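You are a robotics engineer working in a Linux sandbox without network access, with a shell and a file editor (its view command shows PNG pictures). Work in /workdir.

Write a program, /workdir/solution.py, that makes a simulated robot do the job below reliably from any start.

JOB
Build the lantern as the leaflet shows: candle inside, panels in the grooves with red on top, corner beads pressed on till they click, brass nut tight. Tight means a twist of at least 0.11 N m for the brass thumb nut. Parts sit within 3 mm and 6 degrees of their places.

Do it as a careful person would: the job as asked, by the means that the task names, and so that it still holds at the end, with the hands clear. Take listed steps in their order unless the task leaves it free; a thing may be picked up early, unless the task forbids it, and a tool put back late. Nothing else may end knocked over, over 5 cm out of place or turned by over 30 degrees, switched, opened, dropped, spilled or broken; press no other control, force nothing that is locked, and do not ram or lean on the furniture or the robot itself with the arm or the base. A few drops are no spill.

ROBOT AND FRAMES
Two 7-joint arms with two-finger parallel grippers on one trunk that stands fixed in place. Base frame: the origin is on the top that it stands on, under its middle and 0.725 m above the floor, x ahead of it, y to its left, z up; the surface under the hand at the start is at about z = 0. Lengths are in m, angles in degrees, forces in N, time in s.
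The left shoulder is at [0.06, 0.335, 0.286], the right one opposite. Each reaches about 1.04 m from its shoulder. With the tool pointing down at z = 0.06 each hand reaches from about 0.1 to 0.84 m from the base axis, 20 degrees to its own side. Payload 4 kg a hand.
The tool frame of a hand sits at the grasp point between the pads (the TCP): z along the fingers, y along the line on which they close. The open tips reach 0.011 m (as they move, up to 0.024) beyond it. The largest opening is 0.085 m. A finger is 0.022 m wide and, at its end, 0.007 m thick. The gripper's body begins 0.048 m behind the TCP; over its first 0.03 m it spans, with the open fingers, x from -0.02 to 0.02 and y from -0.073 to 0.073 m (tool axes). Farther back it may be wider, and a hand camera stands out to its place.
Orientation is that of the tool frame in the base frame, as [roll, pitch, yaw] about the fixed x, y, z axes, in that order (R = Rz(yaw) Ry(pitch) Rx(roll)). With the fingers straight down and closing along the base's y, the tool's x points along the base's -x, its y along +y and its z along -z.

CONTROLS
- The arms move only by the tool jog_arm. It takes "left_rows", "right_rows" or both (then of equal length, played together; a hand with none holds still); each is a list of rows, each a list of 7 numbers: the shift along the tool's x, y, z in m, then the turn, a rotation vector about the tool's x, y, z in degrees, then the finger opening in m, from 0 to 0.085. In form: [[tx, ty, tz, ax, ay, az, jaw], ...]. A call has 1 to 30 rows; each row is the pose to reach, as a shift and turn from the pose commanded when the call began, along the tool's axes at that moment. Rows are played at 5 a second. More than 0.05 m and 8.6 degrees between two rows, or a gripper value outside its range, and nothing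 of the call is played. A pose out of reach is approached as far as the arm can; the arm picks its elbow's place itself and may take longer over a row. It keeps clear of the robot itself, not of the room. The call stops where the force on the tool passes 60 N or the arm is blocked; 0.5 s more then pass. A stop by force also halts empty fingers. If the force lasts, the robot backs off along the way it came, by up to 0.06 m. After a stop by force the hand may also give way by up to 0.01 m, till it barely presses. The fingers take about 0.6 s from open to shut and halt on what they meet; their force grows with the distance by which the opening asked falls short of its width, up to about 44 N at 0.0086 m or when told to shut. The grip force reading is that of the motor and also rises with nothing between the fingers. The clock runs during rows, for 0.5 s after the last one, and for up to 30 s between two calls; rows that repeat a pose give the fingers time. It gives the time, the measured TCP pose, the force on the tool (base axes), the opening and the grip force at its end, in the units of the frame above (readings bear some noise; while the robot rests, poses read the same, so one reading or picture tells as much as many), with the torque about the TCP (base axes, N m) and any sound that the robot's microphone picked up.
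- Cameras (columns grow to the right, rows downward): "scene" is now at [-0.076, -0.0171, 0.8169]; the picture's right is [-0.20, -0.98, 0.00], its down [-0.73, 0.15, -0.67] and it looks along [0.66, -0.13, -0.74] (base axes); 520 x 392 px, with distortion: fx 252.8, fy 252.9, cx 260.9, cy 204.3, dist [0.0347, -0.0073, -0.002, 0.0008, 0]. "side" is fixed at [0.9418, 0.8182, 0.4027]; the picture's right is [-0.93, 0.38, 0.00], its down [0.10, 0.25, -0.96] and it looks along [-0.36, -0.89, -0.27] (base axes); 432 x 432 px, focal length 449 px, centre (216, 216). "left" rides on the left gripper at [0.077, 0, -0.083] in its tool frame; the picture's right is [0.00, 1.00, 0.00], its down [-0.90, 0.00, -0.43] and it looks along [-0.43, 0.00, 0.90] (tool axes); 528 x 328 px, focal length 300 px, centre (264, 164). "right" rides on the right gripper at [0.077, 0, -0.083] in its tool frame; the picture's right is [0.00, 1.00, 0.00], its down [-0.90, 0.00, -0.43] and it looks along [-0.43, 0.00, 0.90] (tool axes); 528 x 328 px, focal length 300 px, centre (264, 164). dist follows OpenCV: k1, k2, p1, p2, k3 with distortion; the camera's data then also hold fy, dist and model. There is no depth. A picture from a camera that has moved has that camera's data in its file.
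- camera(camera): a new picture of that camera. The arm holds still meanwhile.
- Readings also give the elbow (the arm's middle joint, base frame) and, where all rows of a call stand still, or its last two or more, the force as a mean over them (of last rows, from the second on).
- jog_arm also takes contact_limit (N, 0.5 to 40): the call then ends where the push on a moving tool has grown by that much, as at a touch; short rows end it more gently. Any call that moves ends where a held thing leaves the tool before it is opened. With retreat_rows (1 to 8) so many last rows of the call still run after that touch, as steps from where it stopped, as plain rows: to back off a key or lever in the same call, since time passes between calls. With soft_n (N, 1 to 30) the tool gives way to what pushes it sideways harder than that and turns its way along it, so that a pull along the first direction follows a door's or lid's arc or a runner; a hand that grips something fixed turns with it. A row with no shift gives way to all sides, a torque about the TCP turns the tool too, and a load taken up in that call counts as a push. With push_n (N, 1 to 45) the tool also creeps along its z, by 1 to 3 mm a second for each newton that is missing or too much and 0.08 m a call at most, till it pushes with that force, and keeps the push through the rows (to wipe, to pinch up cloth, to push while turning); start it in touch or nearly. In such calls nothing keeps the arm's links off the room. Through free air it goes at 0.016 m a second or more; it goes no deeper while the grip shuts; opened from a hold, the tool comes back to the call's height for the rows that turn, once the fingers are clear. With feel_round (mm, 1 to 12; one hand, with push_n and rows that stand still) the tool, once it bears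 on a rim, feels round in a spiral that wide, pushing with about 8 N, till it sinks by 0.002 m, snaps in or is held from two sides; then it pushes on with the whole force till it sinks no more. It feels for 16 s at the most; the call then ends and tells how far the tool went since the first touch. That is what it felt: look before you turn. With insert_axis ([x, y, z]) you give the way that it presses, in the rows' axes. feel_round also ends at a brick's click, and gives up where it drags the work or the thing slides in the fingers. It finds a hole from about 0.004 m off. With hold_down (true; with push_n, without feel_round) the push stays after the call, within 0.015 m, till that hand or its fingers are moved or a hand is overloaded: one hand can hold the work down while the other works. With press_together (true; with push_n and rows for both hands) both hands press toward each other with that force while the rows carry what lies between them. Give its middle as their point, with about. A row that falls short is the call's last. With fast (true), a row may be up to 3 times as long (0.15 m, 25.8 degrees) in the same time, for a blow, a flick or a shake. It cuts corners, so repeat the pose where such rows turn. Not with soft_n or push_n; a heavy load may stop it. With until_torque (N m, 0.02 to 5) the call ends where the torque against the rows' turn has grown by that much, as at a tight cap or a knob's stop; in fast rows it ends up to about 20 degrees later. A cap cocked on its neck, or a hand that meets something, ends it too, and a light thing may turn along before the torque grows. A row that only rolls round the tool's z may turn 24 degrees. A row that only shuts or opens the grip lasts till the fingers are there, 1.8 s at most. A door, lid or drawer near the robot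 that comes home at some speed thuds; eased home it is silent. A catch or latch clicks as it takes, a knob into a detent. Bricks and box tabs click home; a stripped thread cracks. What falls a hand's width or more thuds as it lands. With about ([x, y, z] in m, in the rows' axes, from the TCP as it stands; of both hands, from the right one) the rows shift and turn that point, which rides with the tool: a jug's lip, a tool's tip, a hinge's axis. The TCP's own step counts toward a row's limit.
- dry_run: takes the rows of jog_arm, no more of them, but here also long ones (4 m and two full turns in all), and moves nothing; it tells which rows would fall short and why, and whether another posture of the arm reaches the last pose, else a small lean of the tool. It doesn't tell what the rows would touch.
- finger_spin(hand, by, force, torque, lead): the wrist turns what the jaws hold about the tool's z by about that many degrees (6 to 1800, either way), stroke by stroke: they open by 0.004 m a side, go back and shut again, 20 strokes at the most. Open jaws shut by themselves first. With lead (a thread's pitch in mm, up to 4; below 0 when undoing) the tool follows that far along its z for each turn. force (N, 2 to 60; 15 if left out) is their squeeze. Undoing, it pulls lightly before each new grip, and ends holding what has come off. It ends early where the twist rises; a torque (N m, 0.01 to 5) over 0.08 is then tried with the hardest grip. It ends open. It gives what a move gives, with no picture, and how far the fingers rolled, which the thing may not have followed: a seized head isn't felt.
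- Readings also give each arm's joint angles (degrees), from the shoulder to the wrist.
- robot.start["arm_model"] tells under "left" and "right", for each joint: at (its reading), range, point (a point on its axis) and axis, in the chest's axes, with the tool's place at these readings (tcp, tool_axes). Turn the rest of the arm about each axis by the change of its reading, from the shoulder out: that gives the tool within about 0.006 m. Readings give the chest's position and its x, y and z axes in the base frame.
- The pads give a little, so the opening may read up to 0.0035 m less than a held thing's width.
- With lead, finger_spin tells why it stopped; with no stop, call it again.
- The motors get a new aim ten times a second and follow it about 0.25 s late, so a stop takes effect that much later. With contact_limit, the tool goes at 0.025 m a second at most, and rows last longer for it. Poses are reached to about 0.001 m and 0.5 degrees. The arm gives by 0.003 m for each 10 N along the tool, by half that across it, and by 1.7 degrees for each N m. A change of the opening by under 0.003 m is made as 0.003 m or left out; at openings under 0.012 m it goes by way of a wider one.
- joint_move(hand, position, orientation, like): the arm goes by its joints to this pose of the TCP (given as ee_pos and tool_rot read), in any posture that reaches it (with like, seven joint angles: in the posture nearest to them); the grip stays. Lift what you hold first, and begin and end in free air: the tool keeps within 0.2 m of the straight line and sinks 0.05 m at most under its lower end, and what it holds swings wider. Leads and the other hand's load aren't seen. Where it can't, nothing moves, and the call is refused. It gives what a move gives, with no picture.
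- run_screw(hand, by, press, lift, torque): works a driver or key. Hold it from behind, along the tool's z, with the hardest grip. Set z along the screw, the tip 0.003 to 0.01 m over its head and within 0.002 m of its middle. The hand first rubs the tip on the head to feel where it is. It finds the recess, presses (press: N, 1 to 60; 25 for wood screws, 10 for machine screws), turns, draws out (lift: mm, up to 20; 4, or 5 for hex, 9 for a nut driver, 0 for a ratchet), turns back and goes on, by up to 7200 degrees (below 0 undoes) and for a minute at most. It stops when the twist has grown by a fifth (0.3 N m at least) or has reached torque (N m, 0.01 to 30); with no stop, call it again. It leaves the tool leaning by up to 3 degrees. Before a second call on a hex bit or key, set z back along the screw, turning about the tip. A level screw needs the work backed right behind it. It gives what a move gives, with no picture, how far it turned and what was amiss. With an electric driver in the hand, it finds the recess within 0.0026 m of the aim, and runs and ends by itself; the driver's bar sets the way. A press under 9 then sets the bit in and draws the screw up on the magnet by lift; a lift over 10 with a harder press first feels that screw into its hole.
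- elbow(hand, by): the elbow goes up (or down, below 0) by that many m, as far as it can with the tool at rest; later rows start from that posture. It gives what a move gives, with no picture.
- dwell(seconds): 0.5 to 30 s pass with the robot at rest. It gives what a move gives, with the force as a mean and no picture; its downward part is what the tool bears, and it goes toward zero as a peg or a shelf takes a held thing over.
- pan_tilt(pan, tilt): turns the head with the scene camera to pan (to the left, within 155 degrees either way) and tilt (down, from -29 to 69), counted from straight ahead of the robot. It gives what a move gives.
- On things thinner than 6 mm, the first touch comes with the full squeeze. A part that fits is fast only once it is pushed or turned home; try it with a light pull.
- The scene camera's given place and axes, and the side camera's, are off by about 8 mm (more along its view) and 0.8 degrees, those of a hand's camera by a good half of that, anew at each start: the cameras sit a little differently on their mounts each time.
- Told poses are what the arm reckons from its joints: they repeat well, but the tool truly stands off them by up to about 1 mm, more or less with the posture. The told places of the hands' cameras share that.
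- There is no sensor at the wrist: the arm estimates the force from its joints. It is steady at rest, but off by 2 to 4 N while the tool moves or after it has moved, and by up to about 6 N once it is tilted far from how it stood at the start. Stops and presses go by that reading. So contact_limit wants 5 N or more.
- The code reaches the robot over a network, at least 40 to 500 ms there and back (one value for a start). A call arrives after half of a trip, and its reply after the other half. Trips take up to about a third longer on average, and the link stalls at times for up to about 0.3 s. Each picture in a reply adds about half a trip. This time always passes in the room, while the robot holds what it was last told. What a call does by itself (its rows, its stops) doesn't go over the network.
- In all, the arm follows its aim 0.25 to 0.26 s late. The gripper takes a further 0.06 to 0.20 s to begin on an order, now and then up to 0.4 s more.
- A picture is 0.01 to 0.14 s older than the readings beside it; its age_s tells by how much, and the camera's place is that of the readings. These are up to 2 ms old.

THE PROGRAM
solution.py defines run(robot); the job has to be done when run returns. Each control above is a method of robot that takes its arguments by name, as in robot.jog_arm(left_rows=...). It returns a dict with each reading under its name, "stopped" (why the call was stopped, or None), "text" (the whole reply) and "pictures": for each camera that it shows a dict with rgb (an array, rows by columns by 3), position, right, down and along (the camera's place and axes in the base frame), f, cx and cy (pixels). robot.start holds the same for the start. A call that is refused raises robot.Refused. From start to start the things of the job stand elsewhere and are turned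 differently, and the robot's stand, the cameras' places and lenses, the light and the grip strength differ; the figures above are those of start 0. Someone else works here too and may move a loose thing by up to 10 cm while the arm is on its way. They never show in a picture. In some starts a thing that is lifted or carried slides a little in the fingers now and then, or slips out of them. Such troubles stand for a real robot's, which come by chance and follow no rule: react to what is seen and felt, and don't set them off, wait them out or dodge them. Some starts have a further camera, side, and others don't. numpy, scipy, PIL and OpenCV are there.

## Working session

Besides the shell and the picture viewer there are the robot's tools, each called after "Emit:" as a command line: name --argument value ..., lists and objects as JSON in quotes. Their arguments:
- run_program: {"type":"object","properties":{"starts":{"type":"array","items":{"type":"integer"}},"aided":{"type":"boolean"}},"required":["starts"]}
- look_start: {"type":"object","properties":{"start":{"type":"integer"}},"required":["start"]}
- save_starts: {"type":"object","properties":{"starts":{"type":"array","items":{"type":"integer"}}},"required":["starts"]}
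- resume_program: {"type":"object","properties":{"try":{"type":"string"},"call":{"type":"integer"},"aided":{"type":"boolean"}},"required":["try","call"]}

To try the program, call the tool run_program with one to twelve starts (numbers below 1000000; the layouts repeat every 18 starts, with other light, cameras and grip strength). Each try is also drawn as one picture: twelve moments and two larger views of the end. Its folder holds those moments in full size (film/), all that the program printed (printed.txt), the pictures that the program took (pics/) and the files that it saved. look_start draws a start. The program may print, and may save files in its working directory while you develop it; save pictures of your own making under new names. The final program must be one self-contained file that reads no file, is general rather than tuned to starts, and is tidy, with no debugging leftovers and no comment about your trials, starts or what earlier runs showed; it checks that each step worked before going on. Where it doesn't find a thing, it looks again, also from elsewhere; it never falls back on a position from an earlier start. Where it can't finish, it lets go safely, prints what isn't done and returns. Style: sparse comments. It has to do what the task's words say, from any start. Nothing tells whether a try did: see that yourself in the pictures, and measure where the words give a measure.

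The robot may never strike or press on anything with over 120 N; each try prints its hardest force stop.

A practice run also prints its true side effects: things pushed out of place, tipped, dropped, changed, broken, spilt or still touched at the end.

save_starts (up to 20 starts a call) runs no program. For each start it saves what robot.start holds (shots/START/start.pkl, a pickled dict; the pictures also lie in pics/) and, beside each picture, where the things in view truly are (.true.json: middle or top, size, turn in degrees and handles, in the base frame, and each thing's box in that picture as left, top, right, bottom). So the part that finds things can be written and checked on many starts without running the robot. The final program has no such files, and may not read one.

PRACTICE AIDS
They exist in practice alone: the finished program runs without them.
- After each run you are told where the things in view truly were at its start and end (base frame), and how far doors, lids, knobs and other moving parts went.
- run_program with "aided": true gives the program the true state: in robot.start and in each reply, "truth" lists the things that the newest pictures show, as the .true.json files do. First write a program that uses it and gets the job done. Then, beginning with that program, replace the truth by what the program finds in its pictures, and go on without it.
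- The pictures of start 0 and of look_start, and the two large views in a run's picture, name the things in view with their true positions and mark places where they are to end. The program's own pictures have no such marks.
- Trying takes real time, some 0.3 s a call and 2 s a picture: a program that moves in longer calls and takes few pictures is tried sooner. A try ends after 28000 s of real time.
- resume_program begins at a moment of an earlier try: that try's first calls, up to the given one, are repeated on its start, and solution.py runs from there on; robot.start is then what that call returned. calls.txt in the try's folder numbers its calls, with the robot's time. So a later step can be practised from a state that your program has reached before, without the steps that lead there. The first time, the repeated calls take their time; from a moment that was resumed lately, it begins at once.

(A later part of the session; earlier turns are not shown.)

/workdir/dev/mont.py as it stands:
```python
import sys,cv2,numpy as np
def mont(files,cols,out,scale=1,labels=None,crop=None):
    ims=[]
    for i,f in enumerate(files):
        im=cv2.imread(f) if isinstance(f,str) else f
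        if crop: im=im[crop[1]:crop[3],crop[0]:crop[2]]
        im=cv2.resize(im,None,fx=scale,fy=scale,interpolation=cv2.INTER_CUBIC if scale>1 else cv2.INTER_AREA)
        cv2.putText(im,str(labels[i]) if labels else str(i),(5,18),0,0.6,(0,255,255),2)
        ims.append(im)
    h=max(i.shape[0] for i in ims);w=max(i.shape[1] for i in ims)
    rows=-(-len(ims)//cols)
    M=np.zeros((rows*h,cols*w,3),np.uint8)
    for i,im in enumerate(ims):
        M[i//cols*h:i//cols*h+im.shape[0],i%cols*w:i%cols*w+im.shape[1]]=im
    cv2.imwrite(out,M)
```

```bash
cd /workdir; cat src/60_job.py
```

```text
# ---------------------------------------------------------------- the job

KIT = {FRAME: 1, ROOF: 1, PANEL: 4, POST: 4, CANDLE: 1, BEAD: 4, NUT: 1}
TWIST, PITCH = 0.2, 1 * MM
RETRIES = [(0, 0), (0, 0), (1.3, 0), (-1.3, 0), (0, 1.3), (0, -1.3)]


def steps(base):
    """The leaflet's steps: each part and its place."""
    at = lambda x, y, z, yaw=0: base @ flat(np.array([x, y, z]) * MM, yaw)
    return [(CANDLE, at(0, 0, 0)), *((POST, at(*c, 0)) for c in CORNERS),
            *((PANEL, at(*side)) for side in ((0, -52, 0), (52, 0, 0, 90), (-52, 0, 0, 90), (0, 52, 0))),
            (FRAME, at(0, 0, 110)), *((BEAD, at(*c, 120)) for c in CORNERS), (ROOF, at(0, 0, 120)),
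            (NUT, at(0, 0, 160))]


def height_of(thing):
    z = apply(thing.T, thing.kind.shape.points)[:, 2]
    return z.min(), z.max()


def misfit(thing, goal):
    """How far a part is off its place where it is held, as a shift and an angle."""
    kind, off = thing.kind, inv(goal) @ thing.T
    yaw = abs(wrap(yaw_of(off), 360 / kind.sides)) if kind.sides else 0
    return apply(off, Z * kind.hold) - Z * kind.hold, max(tilt_of(off), yaw)


def in_place(thing, goal):
    off, angle = misfit(thing, goal)
    return np.hypot(*off[:2]) < 2.8 * MM and abs(off[2]) < 2.5 * MM and angle < 5


def on_its_way(thing, goal):
    """Whether a part is partly in its place already."""
    off, angle = misfit(thing, goal)
    return not thing.kind.sides and thing.kind is not CANDLE and np.hypot(*off[:2]) < 2.5 * MM \
        and off[2] < thing.kind.stroke and angle < 15


class Job:
    def __init__(self, robot):
        self.robot = robot
        self.hands = [Hand(robot, "left"), Hand(robot, "right")]
        self.active, self.base = self.hands[0], None
        self.fixed, self.loose, self.placed = [], [], []
        self.todo = steps(np.eye(4))

    def others(self, *without):
        return [thing for thing in self.fixed + self.placed + self.loose if thing not in without]

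    def room(self, *without):
        return Room(self.base, self.others(*without))

    # ------------------------------------------------------------ moving about

    def overhead(self, hand, target):
        """Goes to a high pose by a high path."""
        up = hand.within_reach(shift(z=max(0.33 - hand.aim[2, 3], 0)) @ hand.aim, hand.aim[:3, 3], 0.7)
        hand.go(up, hand.within_reach(target, target[:3, 3], 0.7), jaw=0.085)

    def park(self, hand):
        self.overhead(hand, down((0.5, 0.5 * hand.sign, 0.33), 180))

    def use(self, hand):
        if self.active is not hand:
            self.park(self.active)
        self.active = hand

    def travel(self, hand, target, jaw=None):
        """Up, across at the least height that clears everything, and down."""
        self.use(hand)
        room = self.room(hand.load)
        parts = [(gripper(round(max(hand.opening, jaw or 0) / MM)), np.eye(4))]
        parts += [(hand.load.kind.shape, hand.held)] if hand.load else []
        foot = max((apply(T, shape.points) for shape, T in parts), key=lambda points: points[:, 2].max())
        foot = Z * foot[:, 2].max()
        bottom = lambda T: min(apply(T @ P, shape.points)[:, 2].min() for shape, P in parts)
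        reachable = lambda T: hand.within_reach(T, apply(T, foot))
        far = np.hypot(*(target - hand.aim)[:2, 3]) > 0.06
        for height in np.arange(0.085 if far else 0.025, 0.26, 0.012):
            first, last = (shift(z=max(height - bottom(T), 0)) @ T for T in (hand.aim, target))
            level = [down(T[:3, 3], yaw_of(T @ FLIP)) for T in (first, last) if far and tilt_of(T @ FLIP) > 25]
            across = list(map(reachable, hand.track(first, *level, last, step=0.02)))
            if all(bottom(T) > 0.02 and room.clearance(shape, T @ P) > 0.012 for T in across for shape, P in parts):
                break
        hand.go(*map(reachable, hand.track(hand.aim, first, *level, last, target, step=0.04)[1:] or [target]), jaw=jaw)

    # ------------------------------------------------------------ looking

    def survey(self, hand, x, lean, ys):
        self.use(hand)
        views = []
        for y in ys:
            self.overhead(hand, down((x, y, 0.31), 180, lean))
            views.append(hand.look())
        return views

    def sweep_table(self, hand, row):
        x, lean = ((0.56, 20), (0.46, 14), (0.6, 30))[row % 3]
        ys = (0.46, 0.26, 0.06) if hand.sign > 0 else (-0.42, -0.2, 0.02)
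        return self.survey(hand, x, lean, np.array(ys) + 0.07 * hand.sign * (row % 2))

    def viewpoint(self, hand, room, target, yaw, lean=0.0, distance=0.16):
        """The nearest free pose from which the hand's camera sees the target, or None."""
        T = down((0, 0, 0), yaw, lean)
        eye, ray = apply(T, MOUNT[:3, 3]), (T @ MOUNT)[:3, :3] @ unit(np.array([0, -0.05, 1]))
        for d in np.arange(distance, 0.37, 0.02):
            P = hand.within_reach(pose(target - eye - ray * d) @ T, target, 0.69)
            if np.isfinite(room.cost(hand, P, 0.085, 0.085, 0, 0.016)) and P[2, 3] > 0.085:
                return P
        return None

    def calibrate(self, hand, views):
        """Finds the base, then fits it and the camera's mount to views from all round."""
        hand.mat = mat_colour(views)
        guess = self.base
        for row in range(1, 4):
            if guess is None:
                found = [thing for view in views for thing in find([view], BASE, ((0.3, 0.8), (-0.4, 0.4)), [], [MAT_TOP])
                         if thing.score > 0.6 and thing.fit.count > 80]
                if found:
                    T = max(found, key=lambda thing: thing.score).T
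                    guess = flat(T[:3, 3], wrap(yaw_of(T), 90))
                else:
                    views = self.sweep_table(hand, row)
        if guess is None:
            raise Trouble("the base was not found")
        room, views = Room(guess, [Thing(BASE, guess)]), []
        ahead = hand.bearing(guess) + 180
        for yaw, lean, distance in ((0, 0, 0.25), (60, 18, 0.27), (120, -10, 0.22), (60, -12, 0.3),
                                    (-60, 18, 0.23), (-120, 0, 0.27), (-60, -15, 0.23)):
            T = self.viewpoint(hand, room, guess[:3, 3], ahead + yaw * hand.sign, lean, distance)
            if T is not None:
                hand.go(hand.within_reach(shift(z=max(0.16 - T[2, 3], 0)) @ T, T[:3, 3], 0.7))
                views.append(hand.look())

        def scene(x):
            hand.mount = MOUNT @ nudge(x[:6])
            return [(view, BASE.shape, pose(x[6:9]) @ guess @ turn(Z, np.degrees(x[9])), ()) for view in views]

        fit = Fit(scene, [0.005] * 3 + [0.015] * 3 + [0.008, 0.008, 0.004, 0.04], (16, 12, 8, 5, 3, 2, 2))
        if fit.quality < 0.55:
            raise Trouble(f"the {hand.side} camera could not be checked against the base")
        hand.base = scene(fit.x)[0][2]
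        note('cal', hand.side, fit.quality, len(views), hand.base[:3, 3] * 1e3, yaw_of(hand.base), fit.x[:6] * 1e3, hand.offset * 1e3, fit.error * 1e3)
        return hand.base

    def take_stock(self, views):
        """Adds the parts that are not yet known; tells whether all are."""
        for margin in (0.015, 0.13):
            area = [(c - half - margin, c + half + margin) for c, half in zip(self.base[:2, 3], MAT_HALF)]
            for kind, count in KIT.items():
                count -= sum(thing.kind is kind for thing in self.others())
                levels = [MAT_TOP + 2 * MM * (kind is POST)] if kind in RACKS else [0, MAT_TOP]
                self.loose += find(views, kind, area, self.others(), levels, count, 0.55)
        return len(self.loose + self.placed) == sum(KIT.values())

    def search_table(self, views=(), first_row=0):
        views = list(views)
        for row in range(first_row, 4):
            if views and self.take_stock(views):
                return
            views = views[-6:] + [view for hand in sorted(self.hands, key=lambda hand: hand is not self.active)
                                  for view in self.sweep_table(hand, row)]
        self.take_stock(views)

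    def prepare(self):
        left, right = self.hands
        views = []
        for hand in (right, left):
            views += self.sweep_table(hand, 0)
            self.base = self.calibrate(hand, views[-3:])
        self.base = flat((left.base + right.base)[:3, 3] / 2, (yaw_of(left.base) + yaw_of(right.base)) / 2)
        self.fixed = [Thing(BASE, self.base)]
        self.search_table(views, 1)
        self.fixed += [Thing(RACKS[thing.kind], flat((*thing.T[:2, 3], MAT_TOP), yaw_of(self.base)))
                       for thing in self.loose if thing.kind in RACKS]

    def look_round(self, hand, thing, yaw, distance=0.16):
        """Two views of a thing from different sides."""
        room, others = self.room(), bodies(self.others(thing))
        target = apply(thing.T, Z * (thing.kind.middle + thing.kind.hold) / 2)
        crown, options = apply(thing.T, thing.kind.shape.cloud), {}
        crown = crown[crown[:, 2] > crown[:, 2].max() - 5 * MM]
        for offset in (45, -45, 20, -20, 75, -75, 105, -105, 135, -135, 180):
            T = self.viewpoint(hand, room, target, yaw + offset, distance=distance)
            if T is None or len(options) == 2 or any(abs(wrap(offset - taken)) < 55 for taken in options):
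                continue
            if hidden(apply(T, MOUNT[:3, 3]), crown, others).mean() < 0.3:
                options[offset] = T
        if not options:
            raise Trouble(f"there is no clear view of the {thing.kind.name}")
        views = []
        for T in sorted(options.values(), key=lambda T: abs(hand.heading(T) - hand.heading(hand.aim))):
            self.travel(hand, T, 0.085)
            views.append(hand.look())
        return views

    def measure(self, thing, views, anew):
        """The thing as these views show it, near where it is thought to be."""
        kind, others = thing.kind, bodies(self.others(thing))
        fits = [refine(views, kind, thing.T, others, (6, 4, 3, 2, 2))]
        if anew or fits[0].score < 0.55:
            level = height_of(thing)[0]
            levels = [0, MAT_TOP] + [level] * int(level > MAT_TOP + MM)
            fits.append(match(views, kind, thing.middle, 0.012, levels, others))
        best = max(fits, key=lambda fit: fit.score)
        if not kind.sides and tilt_of(best.T) < 14:
            upright = refine(views, kind, pose(best.middle - Z * kind.middle), others, spread=(0.004, 1e-4))
            on_edge = len(set(self.room().floor(apply(best.T, kind.shape.points)))) > 1
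            if upright.score > best.score - (0.03 if on_edge else 0.12):
                best = upright
        note("seen", kind.name, round(best.score, 2), best.middle * 1e3, tilt_of(best.T), [round(h.mean(), 2) for h in best.fit.hits if len(h)])
        return best

    def find_again(self, hand, thing, goal):
        """Looks round the place where a thing was lost, then all over the table."""
        kind, spot = thing.kind, thing.middle if thing.lost_at is None else thing.lost_at
        self.loose.remove(thing)
        x, y = np.clip(spot[0] - 0.02, 0.42, 0.62), spot[1]
        views = self.survey(hand, x, 20, (y - 0.06, y + 0.06))
        landed = refine(views, kind, goal, bodies(self.others()))
        if landed.score > 0.6:
            self.loose.append(landed)
        else:
            area = [(c - 0.15, c + 0.15) for c in spot[:2]]
            levels = [0, MAT_TOP, self.base[2, 3], *([self.base[2, 3] + 0.12] * any(t.kind is FRAME for t in self.placed))]
            self.loose += find(views, kind, area, self.others(), levels, 1, 0.55)
        if len(self.loose + self.placed) < sum(KIT.values()):
            self.search_table()

    def measure_load(self, hand):
        """Sees how the thing now sits in the fingers."""
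        kind, view = hand.load.kind, hand.look()
        pivot, sag = shift(z=tip(kind.width) - 0.012), inv(hand.at)[:3, :3] @ -Z
        others = bodies(self.others(hand.load))

        def held(x, slid):
            return pose(sag * (slid + x[0])) @ pivot @ nudge(x[1:]) @ inv(pivot) @ hand.held

        spread = [3 * MM, 0.7 * MM, 0.15 * MM, 0.2 * MM, 0.002, 0.03 if kind.sides else 0.01, 0.002]
        fits = {slid: Fit(lambda x: [(view, kind.shape, view.tool @ held(x, slid), others)], spread, (6, 4, 3, 2))
                for slid in np.array([0, 3, 6, 9, 12, -3]) * MM}
        slid = max(fits, key=lambda slid: fits[slid].quality - 4 * abs(slid))
        note("load", kind.name, slid, fits[slid].x * 1e3, [round(f.quality, 2) for f in fits.values()], fits[slid].count)
        if fits[slid].quality > 0.4:
            hand.held = held(fits[slid].x, slid)

    # ------------------------------------------------------------ handling

    def clear_of(self, thing, T, opening):
        """The tool pose raised till the fingertips are over the thing."""
        lowest = apply(T, gripper(round(opening / MM)).solids[0])[:, 2].min()
        return shift(z=height_of(thing)[1] + 0.012 - lowest) @ T

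    def grip(self, thing, move, views):
        """Closes the fingers on the thing after a last look; tells whether it was still there."""
        kind, hand = thing.kind, move.hand
        above = self.clear_of(thing, move.start @ move.grasp, move.opening)
        self.travel(hand, hand.within_reach(above, thing.middle), move.opening)
        seen = self.measure(thing, views + [hand.look()], anew=False)
        last = seen.fit.hits[-1]
        if last.sum() < 0.3 * len(last) - 2 or np.linalg.norm(seen.middle - thing.middle) > 2.5 * MM:
            return False
        if kind.sides:
            start = seen.T @ inv(thing.T) @ move.start
        else:
            start = pose(seen.middle - thing.middle) @ move.start
        grasp, thing.T = start @ move.grasp, seen.T
        if hand.move(shift(z=3 * MM) @ grasp, step=0.004, contact_limit=7):
            raise Trouble(f"the fingers met something at the {kind.name}")
        hand.go(grasp)
        hand.settle(grasp, Z * tip(kind.width))
        off = inv(hand.at) @ grasp
        hand.move(jaw=0)
        if abs(hand.opening - kind.width) > 2 * MM:
            raise Trouble(f"the {kind.name} is not gripped right")
        hand.load, hand.held = thing, shift(off[0, 3], 0, off[2, 3]) @ turn(Y, rotvec(off)[1]) @ inv(move.grasp)
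        return True

    def lower(self, hand, target, step=MM, over=1.5 * MM):
        """Feels its way down to the target; returns how far above it the hand ends."""
        hand.move(shift(z=-over) @ target, step=step, contact_limit=6.5)
        return hand.at[2, 3] - target[2, 3]

    def enter_grooves(self, hand, goal):
        """One bottom corner goes into its groove first and guides the other into the opposite one."""
        tool = lambda x, z, roll: goal @ shift(0.0465 + x * MM, 0, 0.11 + z * MM) @ turn(Y, roll) @ shift(-0.0465) @ inv(hand.held)
        hand.go(tool(-1.7, 3, 4))
        hand.settle(tool(-1.7, 3, 4), hand.held[:3, 3])
        if hand.move(tool(-1.7, -3.3, 4), tool(1.1, -3.3, 4), tool(1.1, -3.5, 2.7), tool(1.1, -4, 1.5), tool(1.1, -5, 0.7),
                     tool(1.1, -6, 0), tool(0, -10, 0), step=MM, contact_limit=6.5):
            return False
        return not hand.move(tool(0, -104, 0), step=0.004, contact_limit=8)

    def insert(self, hand, goal):
        """Slides the load into its place; returns how far above it the load ends."""
        kind = hand.load.kind
        self.travel(hand, shift(z=kind.stroke + 0.011) @ goal @ inv(hand.held))
        for dx, dy in RETRIES:
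            self.measure_load(hand)
            place = shift(dx * MM, dy * MM) @ goal
            target = place @ inv(hand.held)
            if kind is PANEL:
                left = self.lower(hand, target) if self.enter_grooves(hand, place) else 1.0
            else:
                above = shift(z=kind.stroke + 3 * MM) @ target
                hand.go(above)
                hand.settle(above, hand.held[:3, 3])
                left = self.lower(hand, target)
            note("left", kind.name, left * 1e3)
            if left < {BEAD: 7 * MM, NUT: kind.stroke - 1.2 * MM}.get(kind, 2.5 * MM):
                return left
            hand.go(shift(z=kind.stroke + 0.011) @ target, step=0.01)
        raise Trouble(f"the {kind.name} does not go into its place")

    def press(self, hand, goal):
        """Presses a bead on by steps till it clicks, making up for the arm's sideways give."""
        target = goal @ inv(hand.held)
        for _ in range(20):
            if hand.clicks or hand.force[2] > 34:
                break
            drift = (apply(hand.at, hand.held[:3, 3]) - goal[:3, 3]) * (1, 1, 0)
            hand.move(pose(-drift - 1.5 * MM * Z) @ hand.aim, step=1.6 * MM)
        left = hand.at[2, 3] - target[2, 3]
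        hand.move(shift(z=left) @ target, step=0.003)
        return bool(hand.clicks) and left < 3 * MM

    def tighten(self, hand, goal):
        """Spins the nut down, going back onto its axis between the calls; tells whether it is tight."""
        seat = goal[:3, 3] + Z * hand.held[2, 3]
        hand.load, left = None, hand.at[2, 3] - seat[2]
        for _ in range(7):
            stopped = hand.order("finger_spin", hand=hand.side, by=720, force=15, torque=TWIST, lead=PITCH / MM)
            hand.aim, left = hand.at.copy(), max(left - PITCH * hand.reply["fingers rolled"] / 360, 0)
            centred = down(seat + Z * left, yaw_of(hand.at @ FLIP) + 40 * bool(stopped))
            hand.go(centred, jaw=NUT.width + 0.014)
            hand.settle(centred, np.zeros(3))
            if stopped and self.try_twist(hand) > TWIST - 0.03:
                return True
        return False

    def try_twist(self, hand):
        """Turns the nut on with a firm grip; returns the twist that it held against."""
        idle, opening = hand.twist, hand.jaw
        hand.move(jaw=0, rest=2)
        for _ in range(10):
            hand.move(hand.aim @ turn(Z, 2), rest=2)
            if hand.twist - idle > TWIST:
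                break
        firm = hand.twist
        hand.move(jaw=opening, rest=2)
        note("twist", idle, firm, hand.twist)
        return firm - max(idle, hand.twist)

    def set_down(self, hand, place):
        self.travel(hand, shift(z=0.022) @ place @ inv(hand.held))
        self.measure_load(hand)
        above = shift(z=0.015) @ place @ inv(hand.held)
        hand.go(above)
        hand.settle(above, hand.held[:3, 3])
        self.lower(hand, place @ inv(hand.held), 2 * MM, 0.5 * MM)

    def release(self, hand, thing, opening):
        hand.load, thing.T = None, hand.at @ hand.held
        hand.move(jaw=opening, rest=1)
        T = self.clear_of(thing, hand.aim, opening)
        hand.go(hand.within_reach(T, apply(T, Z * tip(opening))), step=0.015)

    def carry(self, thing, move, fit):
        """Takes the gripped thing to the move's end, fits it there if asked, and lets go."""
        kind, hand = thing.kind, move.hand
        note("move", kind.name, hand.side, move.final, fit, round(move.cost, 1))
        hand.clicks = 0
        if fit and on_its_way(thing, move.goal):
            self.lower(hand, move.goal @ inv(hand.held))
        else:
            hand.go(shift(z=0.028) @ hand.aim, step=0.01)
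            (self.insert if fit else self.set_down)(hand, move.goal)
        if fit and kind in (BEAD, NUT):
            thing.fast = (self.press if kind is BEAD else self.tighten)(hand, move.goal)
        self.release(hand, thing, move.opening)
        if fit:
            thing.T = move.goal

    def recover(self):
        """Gets the hand empty and clear; a load goes back to where it was taken."""
        hand = self.active
        try:
            if hand.load:
                hand.move(shift(z=hand.load.kind.stroke + 0.011) @ hand.aim, step=0.01)
                self.set_down(hand, hand.load.T)
        except Trouble:
            if hand.load:
                self.lower(hand, shift(z=-hand.aim[2, 3]) @ hand.aim, 0.004)
        if hand.load:
            self.release(hand, hand.load, hand.load.kind.width + 0.012)
        else:
            hand.move(jaw=min(hand.opening + 0.012, 0.085), rest=1)
            hand.move(shift(z=0.05) @ hand.aim, step=0.015)

    # ------------------------------------------------------------ the steps

    def nearest(self, kind, goal):
        if not any(thing.kind is kind for thing in self.loose):
            self.search_table()
        things = [thing for thing in self.loose if thing.kind is kind]
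        if not things:
            raise Stuck(f"no {kind.name} was found")
        return min(things, key=lambda thing: gap(thing.T, goal))

    def put(self, thing, goal, fit=True):
        """Looks, moves the part on, and looks again, until it is seen in its place; returns it."""
        kind = thing.kind
        arrived = in_place if fit else lambda thing, goal: gap(thing.T, goal) < 0.015 and tilt_of(thing.T) < 10
        for _ in range(14):
            move = None
            try:
                thing = thing if thing in self.loose else self.nearest(kind, goal)
                hand, yaw, there = self.active, yaw_of(self.active.aim @ FLIP), arrived(thing, goal)
                first = None if there else route(self.room(thing), self.hands, thing, goal)
                if first:
                    hand, yaw = first.hand, yaw_of(first.start @ first.grasp @ FLIP)
                views = self.look_round(hand, thing, yaw)
                seen = self.measure(thing, views, anew=not there)
                if seen.score < 0.45:
                    self.find_again(hand, thing, goal)
                    continue
                thing.T, thing.lost_at = seen.T, None
                if arrived(thing, goal) and (thing.fast or not fit or kind not in (BEAD, NUT)):
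                    note("placed", kind.name, (seen.T - goal)[:3, 3] * 1e3, misfit(thing, goal)[0] * 1e3, misfit(thing, goal)[1])
                    return thing
                if thing.fast:
                    raise Stuck(f"the {kind.name} is fast but not in its place")
                move = route(self.room(thing), [hand], thing, goal) or route(self.room(thing), self.hands, thing, goal)
                if move is None:
                    raise Stuck(f"no grasp reaches the {kind.name}")
                if move.hand is hand and self.grip(thing, move, views):
                    self.carry(thing, move, fit and move.final)
            except Trouble as trouble:
                print(f"{trouble}; trying again")
                if move and thing.lost_at is None:
                    move.hand.shunned += [move.start @ move.grasp, move.goal @ move.grasp]
                self.recover()
        raise Stuck(f"the {kind.name} could not be put in its place")

    def make_room(self):
        """Moves small parts away from where the lantern would later be in the hand's way."""
        lantern = [Thing(*step) for step in self.todo if step[0] in (POST, PANEL, FRAME)]
        for thing in [thing for thing in self.loose if thing.kind in (BEAD, ROOF, NUT)]:
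            later = Room(self.base, self.others(thing) + lantern)
            now, then = (plan(room, self.hands, thing.kind, thing.T, thing.T, SLANTED) for room in (self.room(thing), later))
            if now and (then is None or then.cost > now.cost + 2.5):
                for spot in later.free_spots(thing.middle, thing.kind.radius)[:1]:
                    self.put(thing, resting(thing.kind, spot), fit=False)

    def build(self):
        self.prepare()
        self.todo = steps(self.base)
        self.make_room()
        self.work()

    def work(self):
        while self.todo:
            kind, goal = self.todo[0]
            thing = self.put(self.nearest(kind, goal), goal)
            self.loose.remove(thing)
            self.placed.append(thing)
            self.todo.pop(0)

    def finish(self):
        try:
            if self.active.load:
                self.recover()
            self.park(self.active)
        except Trouble as trouble:
            print(trouble)
        if self.todo:
            print("not done:", ", ".join(kind.name for kind, _ in self.todo))
```

```bash
cd /workdir; cat src/30_view.py src/35_find.py
```

```text
# ---------------------------------------------------------------- pictures and model fitting

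def sample(image, uv):
    """The image's values at a table of pixel positions."""
    if not uv.size:
        return np.zeros((*uv.shape[:-1], *image.shape[2:]))
    return cv2.remap(image, uv.astype(np.float32), None, cv2.INTER_LINEAR, borderMode=cv2.BORDER_REPLICATE)


def hidden(eye, points, things):
    """Which points these (shape, pose) pairs hide from the eye."""
    mask = np.zeros(len(points), bool)
    for shape, T in things:
        back = inv(T)
        mask |= shape.hides(apply(back, eye), apply(back, points), -0.5 * MM)
    return mask


class View:
    def __init__(self, picture, hand):
        self.rgb = np.ascontiguousarray(picture["rgb"])
        self.img = cv2.GaussianBlur(self.rgb.astype(np.float32), (0, 0), 0.6)
        self.f, self.centre = picture["f"], np.array([picture["cx"], picture["cy"]]) - 0.5
        self.size = np.array(self.rgb.shape[1::-1])
        self.hand, self.opening = hand, hand.opening
        told = pose(picture["position"], np.c_[picture["right"], picture["down"], picture["along"]])
        u, _, vt = np.linalg.svd(told[:3, :3])
        told[:3, :3] = u @ vt
        self.told = told @ inv(MOUNT)

    @property
    def tool(self):
        return pose(self.hand.offset) @ self.told

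    @property
    def cam(self):
        return self.tool @ self.hand.mount

    def pixels(self, local):
        return local[..., :2] / np.maximum(local[..., 2:], 1e-4) * self.f + self.centre

    def project(self, points):
        return self.pixels(apply(inv(self.cam), points))

    def scale(self, point):
        return self.f / np.linalg.norm(point - self.cam[:3, 3])

    def rays(self, uv):
        uv = np.asarray(uv, float)
        return np.concatenate([(uv - self.centre) / self.f, np.ones_like(uv[..., :1])], -1) @ self.cam[:3, :3].T

    def at_height(self, uv, z):
        rays, eye = self.rays(uv), self.cam[:3, 3]
        return eye + rays * (z - eye[2]) / np.minimum(rays[..., 2:], -1e-3)

    def inside(self, uv, margin=0):
        return np.all((uv >= margin) & (uv <= self.size - 1 - margin), -1)

    def colours(self, uv):
        return sample(self.img, uv)

    def cover(self, things):
        """The pixels that these (shape, pose) pairs cover."""
        mask = np.zeros(self.rgb.shape[:2], np.uint8)
        for shape, T in things:
            for solid in shape.solids:
                uv = np.clip(self.project(apply(T, solid)), -2000, 2000)
                cv2.fillConvexPoly(mask, cv2.convexHull(np.round(uv * 8).astype(np.int32)), 1, shift=3)
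        return mask

    def shows(self, points, others=()):
        """Which points are in the picture and behind neither the fingers nor other things."""
        things = [(fingers(round(self.opening / MM)), self.tool), *others]
        return self.inside(self.project(points), 3) & ~hidden(self.cam[:3, 3], points, things)


def outline(view, shape, T, spacing=4.0):
    """Points on the edges that a shape shows (in its own frame), their outward normals in the picture,
    and whether each is on the silhouette."""
    local = inv(view.cam) @ T
    eye = inv(local)[:3, 3]
    sight = unit(eye - shape.a)
    f1, f2 = (sight * shape.n1).sum(1), (sight * shape.n2).sum(1)
    rim = (f1 > 0) != (f2 > 0)
    use = np.flatnonzero(rim | (shape.sharp & (np.minimum(f1, f2) > 0.12)))
    ua, ub = (view.pixels(apply(local, e[use])) for e in (shape.a, shape.b))
    length = np.minimum(np.linalg.norm(ub - ua, axis=1), 600)
    count = np.where(length > 1.0, np.maximum(length // spacing - 1, 1), 0).astype(int)
    row = np.repeat(np.arange(len(use)), count)
    part = (np.arange(len(row)) - np.repeat(np.cumsum(count) - count, count) + 1) / (count[row] + 1)
    edge = use[row]
    points = shape.a[edge] + part[:, None] * (shape.b[edge] - shape.a[edge])
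    normals = unit((ub - ua)[row]) @ np.array([[0, 1], [-1, 0]])
    out = view.pixels(apply(local, points + MM * unit(shape.n1 + shape.n2)[edge])) - view.pixels(apply(local, points))
    normals *= np.where((out * normals).sum(1) < 0, -1, 1)[:, None]
    seen = ~shape.hides(eye, points)
    return points[seen], normals[seen], rim[edge][seen]


def edge_profiles(view, shape, uv, normals, rim, steps):
    """Edge strength along each normal. A shape's tone is the colour direction in which it stands out."""
    along = normals @ np.array([[0, 1], [-1, 0]])
    span = np.r_[steps[0] - 1, steps[0] - 0.5, steps, steps[-1] + 0.5, steps[-1] + 1]
    line = uv[:, None] + span[None, :, None] * normals[:, None]
    colour = sum(view.colours(line + k * along[:, None]) for k in (-1.0, 0, 1.0)) / 3
    change = colour[:, :-4] - colour[:, 4:]
    strength = np.linalg.norm(change, axis=2)
    if shape.tone is not None:
        strength[rim] = np.maximum(change[rim] @ unit(np.array(shape.tone, float)), 0)
    return strength


def find_edges(view, shape, uv, normals, rim, reach):
    steps = np.arange(-reach - 0.5, reach + 0.6, 0.5)
    g = edge_profiles(view, shape, uv, normals, rim, steps)
    left, mid, right = g[:, :-2], g[:, 1:-1], g[:, 2:]
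    score = np.where((mid >= left) & (mid > right), np.sqrt(mid), 0) * np.exp(-0.7 * (steps[1:-1] / reach) ** 2)
    best, rows = score.argmax(1), np.arange(len(g))
    a, b, c = left[rows, best], mid[rows, best], right[rows, best]
    offset = steps[1:-1][best] + 0.25 * np.clip((a - c) / np.minimum(a - 2 * b + c, -1e-6), -1, 1)
    return offset, np.where(score[rows, best] > 0, np.clip((b - 5) / 15, 0, 1), 0)


class Fit:
    """Fits parameters so that modelled edges meet those in the pictures.

    `scene(x)` lists (view, shape, pose, things that may hide it); `spread` is the prior of x."""

    def __init__(self, scene, spread, reaches=(8, 5, 3, 2, 2), x=None):
        spread = np.array(spread, float)
        self.x = np.zeros(len(spread)) if x is None else np.array(x, float)
        for reach in reaches:
            marks = [self.measure(*term, reach) for term in scene(self.x)]
            trust = np.concatenate([m[3] for m in marks])

            def misses(x):
                return np.concatenate([((view.project(apply(T, m[0])) - m[2]) * m[1]).sum(1)
                                       for (view, _, T, _), m in zip(scene(x), marks)])

            miss = misses(self.x)
            J = np.array([misses(self.x + 1e-3 * d) - miss for d in np.diag(spread)]).T * 1e3
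            step, left = np.zeros(len(spread)), miss
            for scale in (reach, reach / 2, reach / 3, reach / 4):
                weight = 0.5 * trust / (1 + (left / scale) ** 2) ** 2
                H = J.T @ (J * weight[:, None]) + np.eye(len(spread))
                step = -np.linalg.solve(H, J.T @ (weight * miss) + self.x / spread)
                left = miss + J @ step
            self.x = self.x + step * spread
        hit = trust * np.exp(-0.5 * (left / 0.9) ** 2)
        self.hits = np.split(hit, np.cumsum([len(m[3]) for m in marks])[:-1])
        self.count, self.quality = len(hit), hit.sum() / max(len(hit), 8)
        self.error = np.sqrt(np.diag(np.linalg.inv(H))) * spread
        self.left = left

    @staticmethod
    def measure(view, shape, T, others, reach):
        points, normals, rim = outline(view, shape, T)
        seen = view.shows(apply(T, points), others)
        points, normals, rim = points[seen], normals[seen], rim[seen]
        uv = view.project(apply(T, points))
        offset, trust = find_edges(view, shape, uv, normals, rim, reach)
        return points, normals, uv + offset[:, None] * normals, trust




# ---------------------------------------------------------------- finding things

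DIRECTIONS = np.arange(12) * np.pi / 6


class Thing:
    def __init__(self, kind, T, score=1.0):
        self.kind, self.T, self.score = kind, T, score
        self.fast, self.lost_at = False, None

    @property
    def middle(self):
        return apply(self.T, Z * self.kind.middle)


def bodies(things):
    return [(thing.kind.shape, thing.T) for thing in things]


def mat_colour(views):
    pixels = np.vstack([view.img[::3, ::3].reshape(-1, 3) for view in views])
    low, high = np.percentile(pixels[:, 2], (80, 93))
    return np.median(pixels[(pixels[:, 2] >= low) & (pixels[:, 2] <= high)], 0)


@functools.lru_cache(12)
def colour_classes(view):
    r, g, b = np.moveaxis(np.log((view.img + 6) / (view.hand.mat + 6)), 2, 0).astype(np.float32)
    odds = {name: (1 + sum(((c - m) / s) ** 2 for c, m, s in zip((g, r - g, b - g), mean, spread)) / 12) ** -7.5
            / np.float32(np.prod(spread) ** 0.7) for name, (mean, spread) in COLOURS.items()}
    total = sum(odds.values()) + 0.02
    return {name: (p / total).astype(np.float32) for name, p in odds.items()}


def likeness(view, colours):
    return sum(colour_classes(view)[name] for name in colours)


@functools.lru_cache(12)
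def clear_pixels(view):
    mask = 1 - cv2.dilate(view.cover([(fingers(round(view.opening / MM)), view.tool)]), np.ones((3, 3), np.uint8))
    mask[[0, -1]] = mask[:, [0, -1]] = 0
    return mask.astype(np.float32)


@functools.lru_cache(8)
def edge_maps(view, kind, slack):
    """For each direction, where an edge is near: first any edge, then one with the kind's colour behind it."""
    gx, gy = (cv2.Sobel(view.img, cv2.CV_32F, dx, 1 - dx, scale=0.25) for dx in (1, 0))
    xx, xy, yy = (gx * gx).sum(2), (gx * gy).sum(2), (gy * gy).sum(2)
    like, disc = likeness(view, kind.colours), cv2.getStructuringElement(cv2.MORPH_ELLIPSE, (2 * slack + 1,) * 2)
    plain, own = [], []
    for c, s in zip(np.cos(DIRECTIONS).tolist(), np.sin(DIRECTIONS).tolist()):
        across = np.maximum(c * c * xx + 2 * c * s * xy + s * s * yy, 0)
        edge = np.clip((np.sqrt(across) - np.sqrt(np.maximum(xx + yy - across, 0)) - 3) / 15, 0, 1) * clear_pixels(view)
        plain.append(edge)
        own.append(edge * (0.2 + 0.8 * cv2.warpAffine(like, np.array([[1, 0, 2 * c], [0, 1, 2 * s]]), view.size)))
    maps = [cv2.blur(cv2.dilate(m, disc), disc.shape) * clear_pixels(view) for m in plain + own]
    return np.stack(maps).reshape(-1)


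def sweep(views, kind, T, shifts, slack, others):
    """How well the kind's outline at T, shifted over the table, meets edges in the pictures."""
    total, count = np.zeros(len(shifts)), np.zeros(len(shifts))
    for view in views:
        points, normals, rim = outline(view, kind.shape, T, max(4, slack * view.scale(T[:3, 3]) * 2))
        points = apply(T, points)
        seen = ~hidden(view.cam[:3, 3], points, others)
        uv = view.project(points[seen] + shifts[:, None])
        u, v = np.moveaxis(np.clip(uv + 0.5, 0, view.size - 1).astype(int), 2, 0)
        layer = np.round(np.arctan2(normals[:, 1], normals[:, 0]) / DIRECTIONS[1]).astype(int) % 12 + 12 * rim
        maps = edge_maps(view, kind, max(1, round(slack * view.scale(T[:3, 3] * (1, 1, 0)) * 0.7)))
        total += maps[(layer[seen] * view.size[1] + v) * view.size[0] + u].sum(1)
        count += clear_pixels(view)[v, u].sum(1)
    return total / (count + 8)


def refine(views, kind, T, others=(), reaches=(4, 3, 2, 2), spread=(0.004, 0.08)):
    """Fits a thing's pose; its score tells how well edges and colour agree."""
    centre = pose(apply(T, Z * kind.middle))
    moved = lambda x: centre @ nudge(x) @ inv(centre) @ T
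    fit = Fit(lambda x: [(view, kind.shape, moved(x), others) for view in views], np.repeat(spread, 3), reaches)
    T, like, area = moved(fit.x), 0.0, 30.0
    for view in views:
        eye = view.cam[:3, 3]
        nearer = [(s, P) for s, P in others if np.linalg.norm(P[:3, 3] - eye) < np.linalg.norm(T[:3, 3] - eye)]
        mask = view.cover([(kind.shape, T)]) * (1 - view.cover(nearer)) * clear_pixels(view)
        like, area = like + (mask * likeness(view, kind.colours)).sum(), area + mask.sum()
    thing = Thing(kind, T, fit.quality * fit.count / (fit.count + 6) * min(1.0, like / area / 0.5))
    thing.fit = fit
    return thing


def stances(kind, levels):
    """The poses in which a thing may rest, with its middle over the origin."""
    for tilt in kind.tilts:
        if kind.sides:
            yaws = np.arange(0, 360 / kind.sides, 6 if kind.radius > 0.03 else 15)
        else:
            yaws = np.arange(0, 360, 360 if tilt % 180 == 0 else 45 if tilt < 45 else 20)
        for yaw in yaws:
            T = turn(Z, yaw) @ turn(Y, tilt) @ shift(z=-kind.middle)
            lowest = apply(T, kind.shape.points)[:, 2].min()
            yield from (shift(z=level - lowest) @ T for level in levels)


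def match(views, kind, spot, radius, levels, others=(), keep=4):
    """The best fit of a thing of this kind within the radius of a spot."""
    slack = max(1.5 * MM, 0.06 * kind.radius)
    steps = np.arange(-(radius // slack), radius // slack + 1) * slack
    shifts = np.array([(x, y, 0) for x in steps for y in steps if np.hypot(x, y) <= radius])
    views = [view for view in views if view.inside(view.project([*spot[:2], levels[0]]), -radius * view.scale(spot))]
    found = []
    for T in stances(kind, levels):
        T = shift(*spot[:2]) @ T
        scores = sweep(views, kind, T, shifts, slack, others)
        found.append((scores.max(), pose(shifts[scores.argmax()]) @ T))
    found.sort(key=lambda item: -item[0])
    best = [T for _, T in found[:keep]] + [next(T for _, T in found if tilt_of(T) < 1)]
    reaches = (8, 5, 3, 2, 2) if slack > 2 * MM else (4, 3, 2, 2)
    return max((refine(views, kind, T, others, reaches) for T in best),
               key=lambda thing: thing.score + 0.04 * (tilt_of(thing.T) < 8))


def spots(views, kind, area, known, count):
    """Places where the kind's colour gathers and is not due to known things."""
    cell = 3 * MM
    grid = np.stack(np.meshgrid(*(np.arange(*span, cell) for span in area)), -1)
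    layers = []
    for z in {POST: (0.05, 0.09, 0.12), PANEL: (0.08, 0.11)}.get(kind, [MAT_TOP + kind.middle]):
        like = seen = 0
        for view in views:
            uv = view.project(np.dstack([grid, np.full(grid.shape[:2], z)]))
            free = clear_pixels(view) * (1 - cv2.dilate(view.cover(bodies(known)), np.ones((5, 5), np.uint8)))
            like, seen = like + sample(likeness(view, kind.colours) * free, uv), seen + sample(free, uv)
        layers.append(like / (seen + 0.3))
    layer, size = np.min(layers, 0), min(kind.radius, 0.03 if kind is PANEL else 1) / cell
    score = cv2.GaussianBlur(layer, (0, 0), size / 2.5) - 0.7 * cv2.GaussianBlur(layer, (0, 0), size * 1.2)
    found = []
    while len(found) < count and score.max() > 0.04:
        spot = grid.reshape(-1, 2)[score.argmax()]
        score[np.linalg.norm(grid - spot, axis=2) < 1.3 * size * cell + 0.004] = 0
        found.append(np.r_[spot, MAT_TOP])
    return found


def find(views, kind, area, known, levels, count=1, least=0.5):
    """Up to `count` things of this kind, the surest first."""
    found = []
    while len(found) < count:
        tried = []
        for spot in spots(views, kind, area, known + found, 7):
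            radius = 0.032 if kind in (POST, PANEL) else max(0.012, 0.4 * kind.radius)
            thing = match(views, kind, spot, radius, levels, bodies(known + found))
            if all(np.linalg.norm(thing.middle - other.middle) > 0.015 for other in known + found):
                tried.append(thing)
                if thing.score > least + 0.1:
                    break
        if not tried or max(thing.score for thing in tried) < least:
            break
        found.append(max(tried, key=lambda thing: thing.score))
    return found
```

```bash
cd /workdir; cat src/50_plan.py; cat dev/dbg.py dev/resume.py dev/tools.py; ls runs
```

```text
# ---------------------------------------------------------------- planning

class Room:
    """The mat and what stands on it, as obstacles for a hand."""

    def __init__(self, base, things):
        self.base = base
        self.points = np.vstack([apply(thing.T, thing.kind.shape.cloud) for thing in things]
                                + [apply(thing.T, EAVES.cloud) for thing in things if thing.kind is FRAME])

    def floor(self, points, margin=2 * MM):
        return MAT_TOP * np.all(np.abs(apply(inv(self.base), points)[..., :2]) < MAT_HALF + margin, -1)

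    def clearance(self, shape, T):
        corners = apply(T, shape.points)
        near = np.all((self.points > corners.min(0) - 0.02) & (self.points < corners.max(0) + 0.02), 1)
        return shape.distance(apply(inv(T), self.points[near]))

    def cost(self, hand, T, width, opening, rise, margin=2.2 * MM):
        """The price of working at this pose and rising straight from it."""
        cost = max(hand.strain(T), hand.strain(shift(z=rise) @ T))
        if np.isinf(cost):
            return cost
        shut, wide = gripper(round(width / MM)), gripper(round(opening / MM))
        corners = np.vstack([apply(T, shut.points), apply(T, wide.points)])
        if (corners[:, 2] - self.floor(corners)).min() < 1.4 * MM:
            return np.inf
        clearance = self.clearance(wide, T)
        if clearance < margin:
            return np.inf
        # The leaflet stands between the mat and the robot.
        overhang = max(self.base[0, 3] - MAT_HALF[0] - corners[corners[:, 2] < 0.28, 0].min(initial=1), 0)
        return cost + 2 * max(1 - clearance / 0.012, 0) ** 2 + (overhang / 0.05) ** 2 + (tilt_of(T @ FLIP) / 50) ** 4

    def free_spots(self, near, radius):
        """Places on the mat with room round them, the best first."""
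        grid = [apply(self.base, (x, y, 0)) * (1, 1, 0) + Z * MAT_TOP
                for x in np.arange(-0.09, 0.1, 0.03) for y in np.arange(-0.36, 0.37, 0.04)]
        room = np.array([np.hypot(*(self.points - p)[:, :2].T).min() for p in grid]) - radius
        order = np.argsort([0.05 * np.linalg.norm(p - near) - min(r, 0.07) for p, r in zip(grid, room)])
        return [grid[k] for k in order if room[k] > 0.018]


Plan = collections.namedtuple("Plan", "cost hand grasp opening start goal final", defaults=[False])


@functools.lru_cache(None)
def grasps(kind, pitches):
    """Tool poses in the thing's frame, each with its price and opening, the plainest first."""
    options = []
    for pitch, side, back, spare in itertools.product(pitches, (0, -4, 4), (0, 2.5, 5, 7.5), (14, 8)):
        depth = kind.depth - back * MM - 0.011 * abs(np.sin(np.radians(pitch))) * (abs(pitch) < 25)
        if depth > -1.6 * MM and not (side and (kind.sides or kind is NUT and not pitch)):
            grasp = shift(z=kind.hold) @ FLIP @ turn(Y, pitch) @ shift(side * MM, 0, depth - tip(kind.width))
            cost = 0.8 * (abs(pitch) / 12) ** 0.8 + abs(side) / 4 + back / 3 + (14 - spare) / 5
            options.append((cost, grasp, kind.width + spare * MM))
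    return sorted(options, key=lambda option: option[0])


def spins(kind, T):
    """The poses that look the same as T and leave the fingers about level."""
    if not kind.sides:
        T = pose(T[:3, 3]) @ turn(Z, np.degrees(np.arctan2(T[1, 2], T[0, 2]))) @ turn(Y, tilt_of(T))
    poses = np.array([T @ turn(Z, angle) for angle in range(0, 360, 360 // (kind.sides or 24))])
    return poses[np.abs(poses[:, 2, 1]) < (0.6 if kind.sides else 0.25)]


def plan(room, hands, kind, start, goal, pitches, stroke=0.0):
    """The best way to move a thing from start to goal in one grasp, or None."""
    best = None
    ends = (spins(kind, start), 0.03), (spins(kind, goal), max(stroke + 0.012, 0.03))
    for cost, grasp, opening in grasps(kind, pitches):
        if best and cost > best.cost:
            break
        steep = [(poses[(poses @ grasp)[:, 2, 2] < -0.55], rise) for poses, rise in ends]
        for hand in hands if all(len(poses) for poses, _ in steep) else ():
            total, chosen = cost, []
            for poses, rise in steep:
                prices = [room.cost(hand, T @ grasp, kind.width, opening, rise) for T in poses]
                total += min(prices)
                chosen.append(poses[np.argmin(prices)])
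                if total >= (best.cost if best else np.inf):
                    break
            else:
                best = Plan(total, hand, grasp, opening, *chosen)
    return best


STEEP = (0, -8, 8, -15, 15, -22, 22)
SLANTED = STEEP + tuple(sign * pitch for pitch in (36, 45, 54, 70, 80, 90, 100, 110, 120, 135) for sign in (-1, 1))


def resting(kind, spot, yaw=0.0, tilt=0.0):
    """A pose just above the mat, with the middle over the spot."""
    T = turn(Z, yaw) @ turn(Y, tilt) @ shift(z=-kind.middle)
    return pose(spot) @ shift(z=MM - apply(T, kind.shape.points)[:, 2].min()) @ T


def route(room, hands, thing, goal):
    """The next move for a thing: to the goal if it can, else to a better stance on the mat; or None."""
    kind = thing.kind
    direct = plan(room, hands, kind, thing.T, goal, (0,) if kind is NUT else STEEP, kind.stroke)
    if direct:
        return direct._replace(final=True)
    places = room.free_spots(thing.middle, kind.radius)[:8]
    for spot in places:
        upright = plan(room, hands, kind, thing.T, resting(kind, spot), SLANTED)
        if upright:
            return upright
    for spot in places:
        options = []
        for yaw in range(0, 360, 30):
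            lying = resting(kind, spot, yaw, 90)
            second = plan(room, hands, kind, shift(z=-MM) @ lying, resting(kind, spot), (-45, 45, -36, 36, -54, 54))
            first = second and plan(room, hands, kind, thing.T, lying, SLANTED)
            if first:
                options.append(first._replace(cost=first.cost + second.cost))
        if options:
            return min(options, key=lambda option: option.cost)
    return None

import pickle as _pk, sys as _sys
np.set_printoptions(precision=1,suppress=True,linewidth=200)
LOG=[]; _F=open('trace.txt','w'); _N=[0]; _JOB=[]
_print=print
def print(*a): _print(*a); _print(*a,file=_F,flush=True)
def note(*a): _print(f"#{_N[0]} v{len(LOG)-1}",*[round(float(x),3) if isinstance(x,float) else [round(float(q),2) for q in x] if isinstance(x,list) else x for x in a],file=_F,flush=True)
def _swivel(r,side):
    S=np.array([.06,.335*(1 if side=='left' else -1),.286]); T=pose(r[side+'_ee_pos'],Rotation.from_euler('xyz',r[side+'_tool_rot'],degrees=True).as_matrix())
    l=unit(apply(T,-WRIST*Z)-S); e=np.array(r[side+'_elbow'])-S; up=unit(Z-l*l[2]); return np.degrees(np.arctan2(e@np.cross(up,l),e@up))
def _brief(r,side):
    known=('t:','left_','right_','chest','head','left joints','right joints')
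    extra=[l for l in r['text'].split('\n') if not l.startswith(known)]; extra=[l.split('; the commanded')[0].replace('the force on the tool changed by as much as was asked','touch') for l in extra]
    return f"t{r['t']} {side[0]} at {np.round(np.array(r[side+'_ee_pos'])*1e3,1).tolist()} {r[side+'_tool_rot']} F{r[side+'_contact_force']} o{r[side+'_opening']*1e3:.1f} j{np.round(r[side+'_joint angles'][4:]).astype(int).tolist()} sw{_swivel(r,side):.0f} ez{r[side+'_elbow'][2]:.2f} {extra or ''}".replace(', ',',')
class _Robot:
    def __init__(s,r): s.r=r; s.start=r.start; s.Refused=r.Refused
    def __getattr__(s,n):
        def f(**k):
            o=getattr(s.r,n)(**k); _N[0]+=1
            if n!='camera':
                side=k.get('hand') or ('left' if 'left_rows' in k else 'right'); rows=k.get(side+'_rows',())
                _print(f'  .{_N[0]}',n if n!='jog_arm' else len(rows),_brief(o,side),{a:b for a,b in k.items() if 'rows' not in a} or '',file=_F,flush=True)
            return o
        return f
_look=Hand.look
def _l(self,*a,**k):
    v=_look(self,*a,**k); j=_JOB[0] if _JOB else None
    LOG.append(dict(side=self.side,rgb=v.rgb,told=v.told,offset=self.offset.copy(),opening=v.opening,f=v.f,centre=v.centre,mount=self.mount.copy(),t=self.reply['t'],at=self.at.copy(),mat=self.mat,call=_N[0],
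        held=(self.load.kind.name,self.held.copy()) if self.load else None,base=j and j.base,
        things=j and [(t.kind.name,t.T.copy(),g) for g,l in (('fixed',j.fixed),('loose',j.loose),('placed',j.placed)) for t in l]))
    return v
Hand.look=_l
_init=Job.__init__
def _i(s,r): _init(s,r); _JOB.append(s)
Job.__init__=_i
_run=run
def run(robot):
    try: _run(_Robot(robot))
    finally:
        for e in LOG: e['rgb']=cv2.imencode('.png',e['rgb'])[1]
        _pk.dump(LOG,open('log.pkl','wb'))
"""resume.py RUN VIEW [SKIP] -> dev/rmain.py restoring the state logged with that view"""
from tools import *
H,V=load(sys.argv[1]); k=int(sys.argv[2]); e=V[k].e
last={v.side:v.e for v in V}
if len(last)<2: last={**{v.side:v.e for v in load(os.environ.get('FULL','011'))[1]},**last}
st=dict(hands={s:(last[s]['mount'].tolist(),last[s]['offset'].tolist(),last[s]['mat'].tolist()) for s in last},base=e['base'].tolist(),things=[(n,T.tolist(),g) for n,T,g in e['things']],active=e['side'])
open('/workdir/dev/rmain.py','w').write(f'''
ST={st!r}
def run(robot):
    job=Job(robot); K={{k.name:k for k in [*KIT,BASE]}}; job.base=np.array(ST['base'])
    for h in job.hands:
        h.mount,h.offset,h.mat=map(np.array,ST['hands'][h.side]); h.offsets=[0]*8; h.jaw=min(h.opening,.085)
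        if h.side==ST['active']: job.active=h
    for n,T,g in ST['things']:
        T=np.array(T); getattr(job,g).append(Thing(K.get(n) or RACKS[POST if T[0,3]>job.base[0,3] else PANEL],T))
    job.todo=steps(job.base)[len(job.placed):]
    {sys.argv[3] if len(sys.argv)>3 else 'pass'}
    try: job.work()
    except (Trouble,Stuck) as t: print(t)
    job.finish()
''')
print('view',k,'is call',e['call'],'-> resume at call',e['call']-1)
import sys,glob,pickle,os
sys.path.insert(0,'/workdir/dev')
from mont import mont
for _f in sorted(glob.glob('/workdir/src/[1-8]*.py')): exec(compile(open(_f).read(),_f,'exec'))
np.set_printoptions(precision=2,suppress=True,linewidth=200)
class FH:
    def __init__(s): s.offset=np.zeros(3); s.mount=MOUNT.copy(); s.opening=0.085
def load_old(f):
    H={'left':FH(),'right':FH()}; log=pickle.load(open(f,'rb')); V=[]
    for h in H:
        d=[e['o'][h+'_ee_pos']-View(e['cam'],H[h]).tool[:3,3] for e in log if e['side']==h]
        if d: H[h].offset=np.mean(d,0)
    for e in log:
        h=H[e['side']]; h.opening=e['o'][e['side']+'_opening']; v=View(e['cam'],h); v.tag=e['tag']; v.side=e['side']; V.append(v)
    return H,V
def draw(view,terms,s=3,crop=None,pad=25,col=(0,255,0)):
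    im=cv2.resize(view.rgb[:,:,::-1],None,fx=s,fy=s,interpolation=cv2.INTER_CUBIC); U=[]
    for t in terms:
        sh,T=t[:2]
        P,N,rim=outline(view,sh,T,spacing=3); P=P[view.shows(apply(T,P),t[2] if len(t)>2 else ())]; uv=view.project(apply(T,P)); U.append(uv)
        for q in uv: cv2.circle(im,tuple(np.round(((q+.5)*s-.5)*16).astype(int)),14,col,-1,cv2.LINE_AA,4)
    if crop=='auto':
        U=np.vstack(U); crop=(*np.maximum(U.min(0)-pad,0).astype(int),*(U.max(0)+pad).astype(int)) if len(U) else None
    if crop is not None: im=im[crop[1]*s:crop[3]*s,crop[0]*s:crop[2]*s]
    return np.ascontiguousarray(im)
def scan(make,p,terms,keys,step=0.3,reach=2,rounds=3):
    """coordinate fit of shape parameters; terms(shape)->[(view,shape,T,others)]"""
    def cost(q):
        sh=make(q); c=[];w=[]
        for v,s,T,o in terms(sh):
            P,N,rim=outline(v,s,T,spacing=2); k=v.shows(apply(T,P),o); P,N,rim=P[k],N[k],rim[k]; uv=v.project(apply(T,P))
            off,tr=find_edges(v,s,uv,N,rim,reach); c.append(tr*np.exp(-.5*(off/.8)**2))
        c=np.concatenate(c); return c.mean()
    for r in range(rounds):
        for k in keys:
            ds=np.array([-2,-1,0,1,2])*step; cs=[cost({**p,k:p[k]+d}) for d in ds]
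            a=np.polyfit(ds,cs,2); d=np.clip(-a[1]/2/a[0],ds[0],ds[-1]) if a[0]<0 else ds[np.argmax(cs)]
            p[k]=round(float(p[k]+d),2)
    return cost(p)
def load(run):
    f=run if run.endswith('.pkl') else glob.glob(f'/workdir/runs/{run}*/log.pkl')[0]
    log=pickle.load(open(f,'rb')); H={'left':FH(),'right':FH()}; V=[]
    for e in log:
        v=View.__new__(View); v.rgb=e['rgb'] if e['rgb'].ndim==3 else cv2.imdecode(e['rgb'],1); v.img=cv2.GaussianBlur(v.rgb.astype(np.float32),(0,0),0.6); v.f=e['f']; v.centre=e['centre']; v.size=np.array(v.rgb.shape[1::-1])
        v.hand=H[e['side']]; v.hand.mount=e['mount']; v.opening=e['opening']; v.told=e['told'] if 'told' in e else e['tool']; v.hand.offset=e.get('offset',np.zeros(3)); v.hand.mat=e.get('mat'); v.side=e['side']; v.t=e['t']; v.e=e; V.append(v)
    return H,V
def bgr(v): return v.rgb[:,:,::-1].copy()
def note(*a): print(*a)
KINDS={k.name:k for k in KIT}; KINDS['base']=BASE
def things_at(v):
    out=[]
    for n,T,g in v.e['things']:
        k=KINDS.get(n) or (RACKS[POST] if T[0,3]>v.e['base'][0,3] else RACKS[PANEL]); t=Thing(k,T); t.group=g; out.append(t)
    return out
002_start1
003_start0
004_start0
005_start0
006_start0
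007_start0
008_start18
008_start19
008_start20
008_start21
008_start22
008_start23
008_start24
008_start25
008_start26
009_start27
009_start28
009_start29
009_start30
009_start31
009_start32
009_start33
009_start34
009_start35
010_start36
011_start36
012_start36
013_start36
014_start36
015_start36
016_start37
016_start41
016_start42
016_start47
017_start37
```

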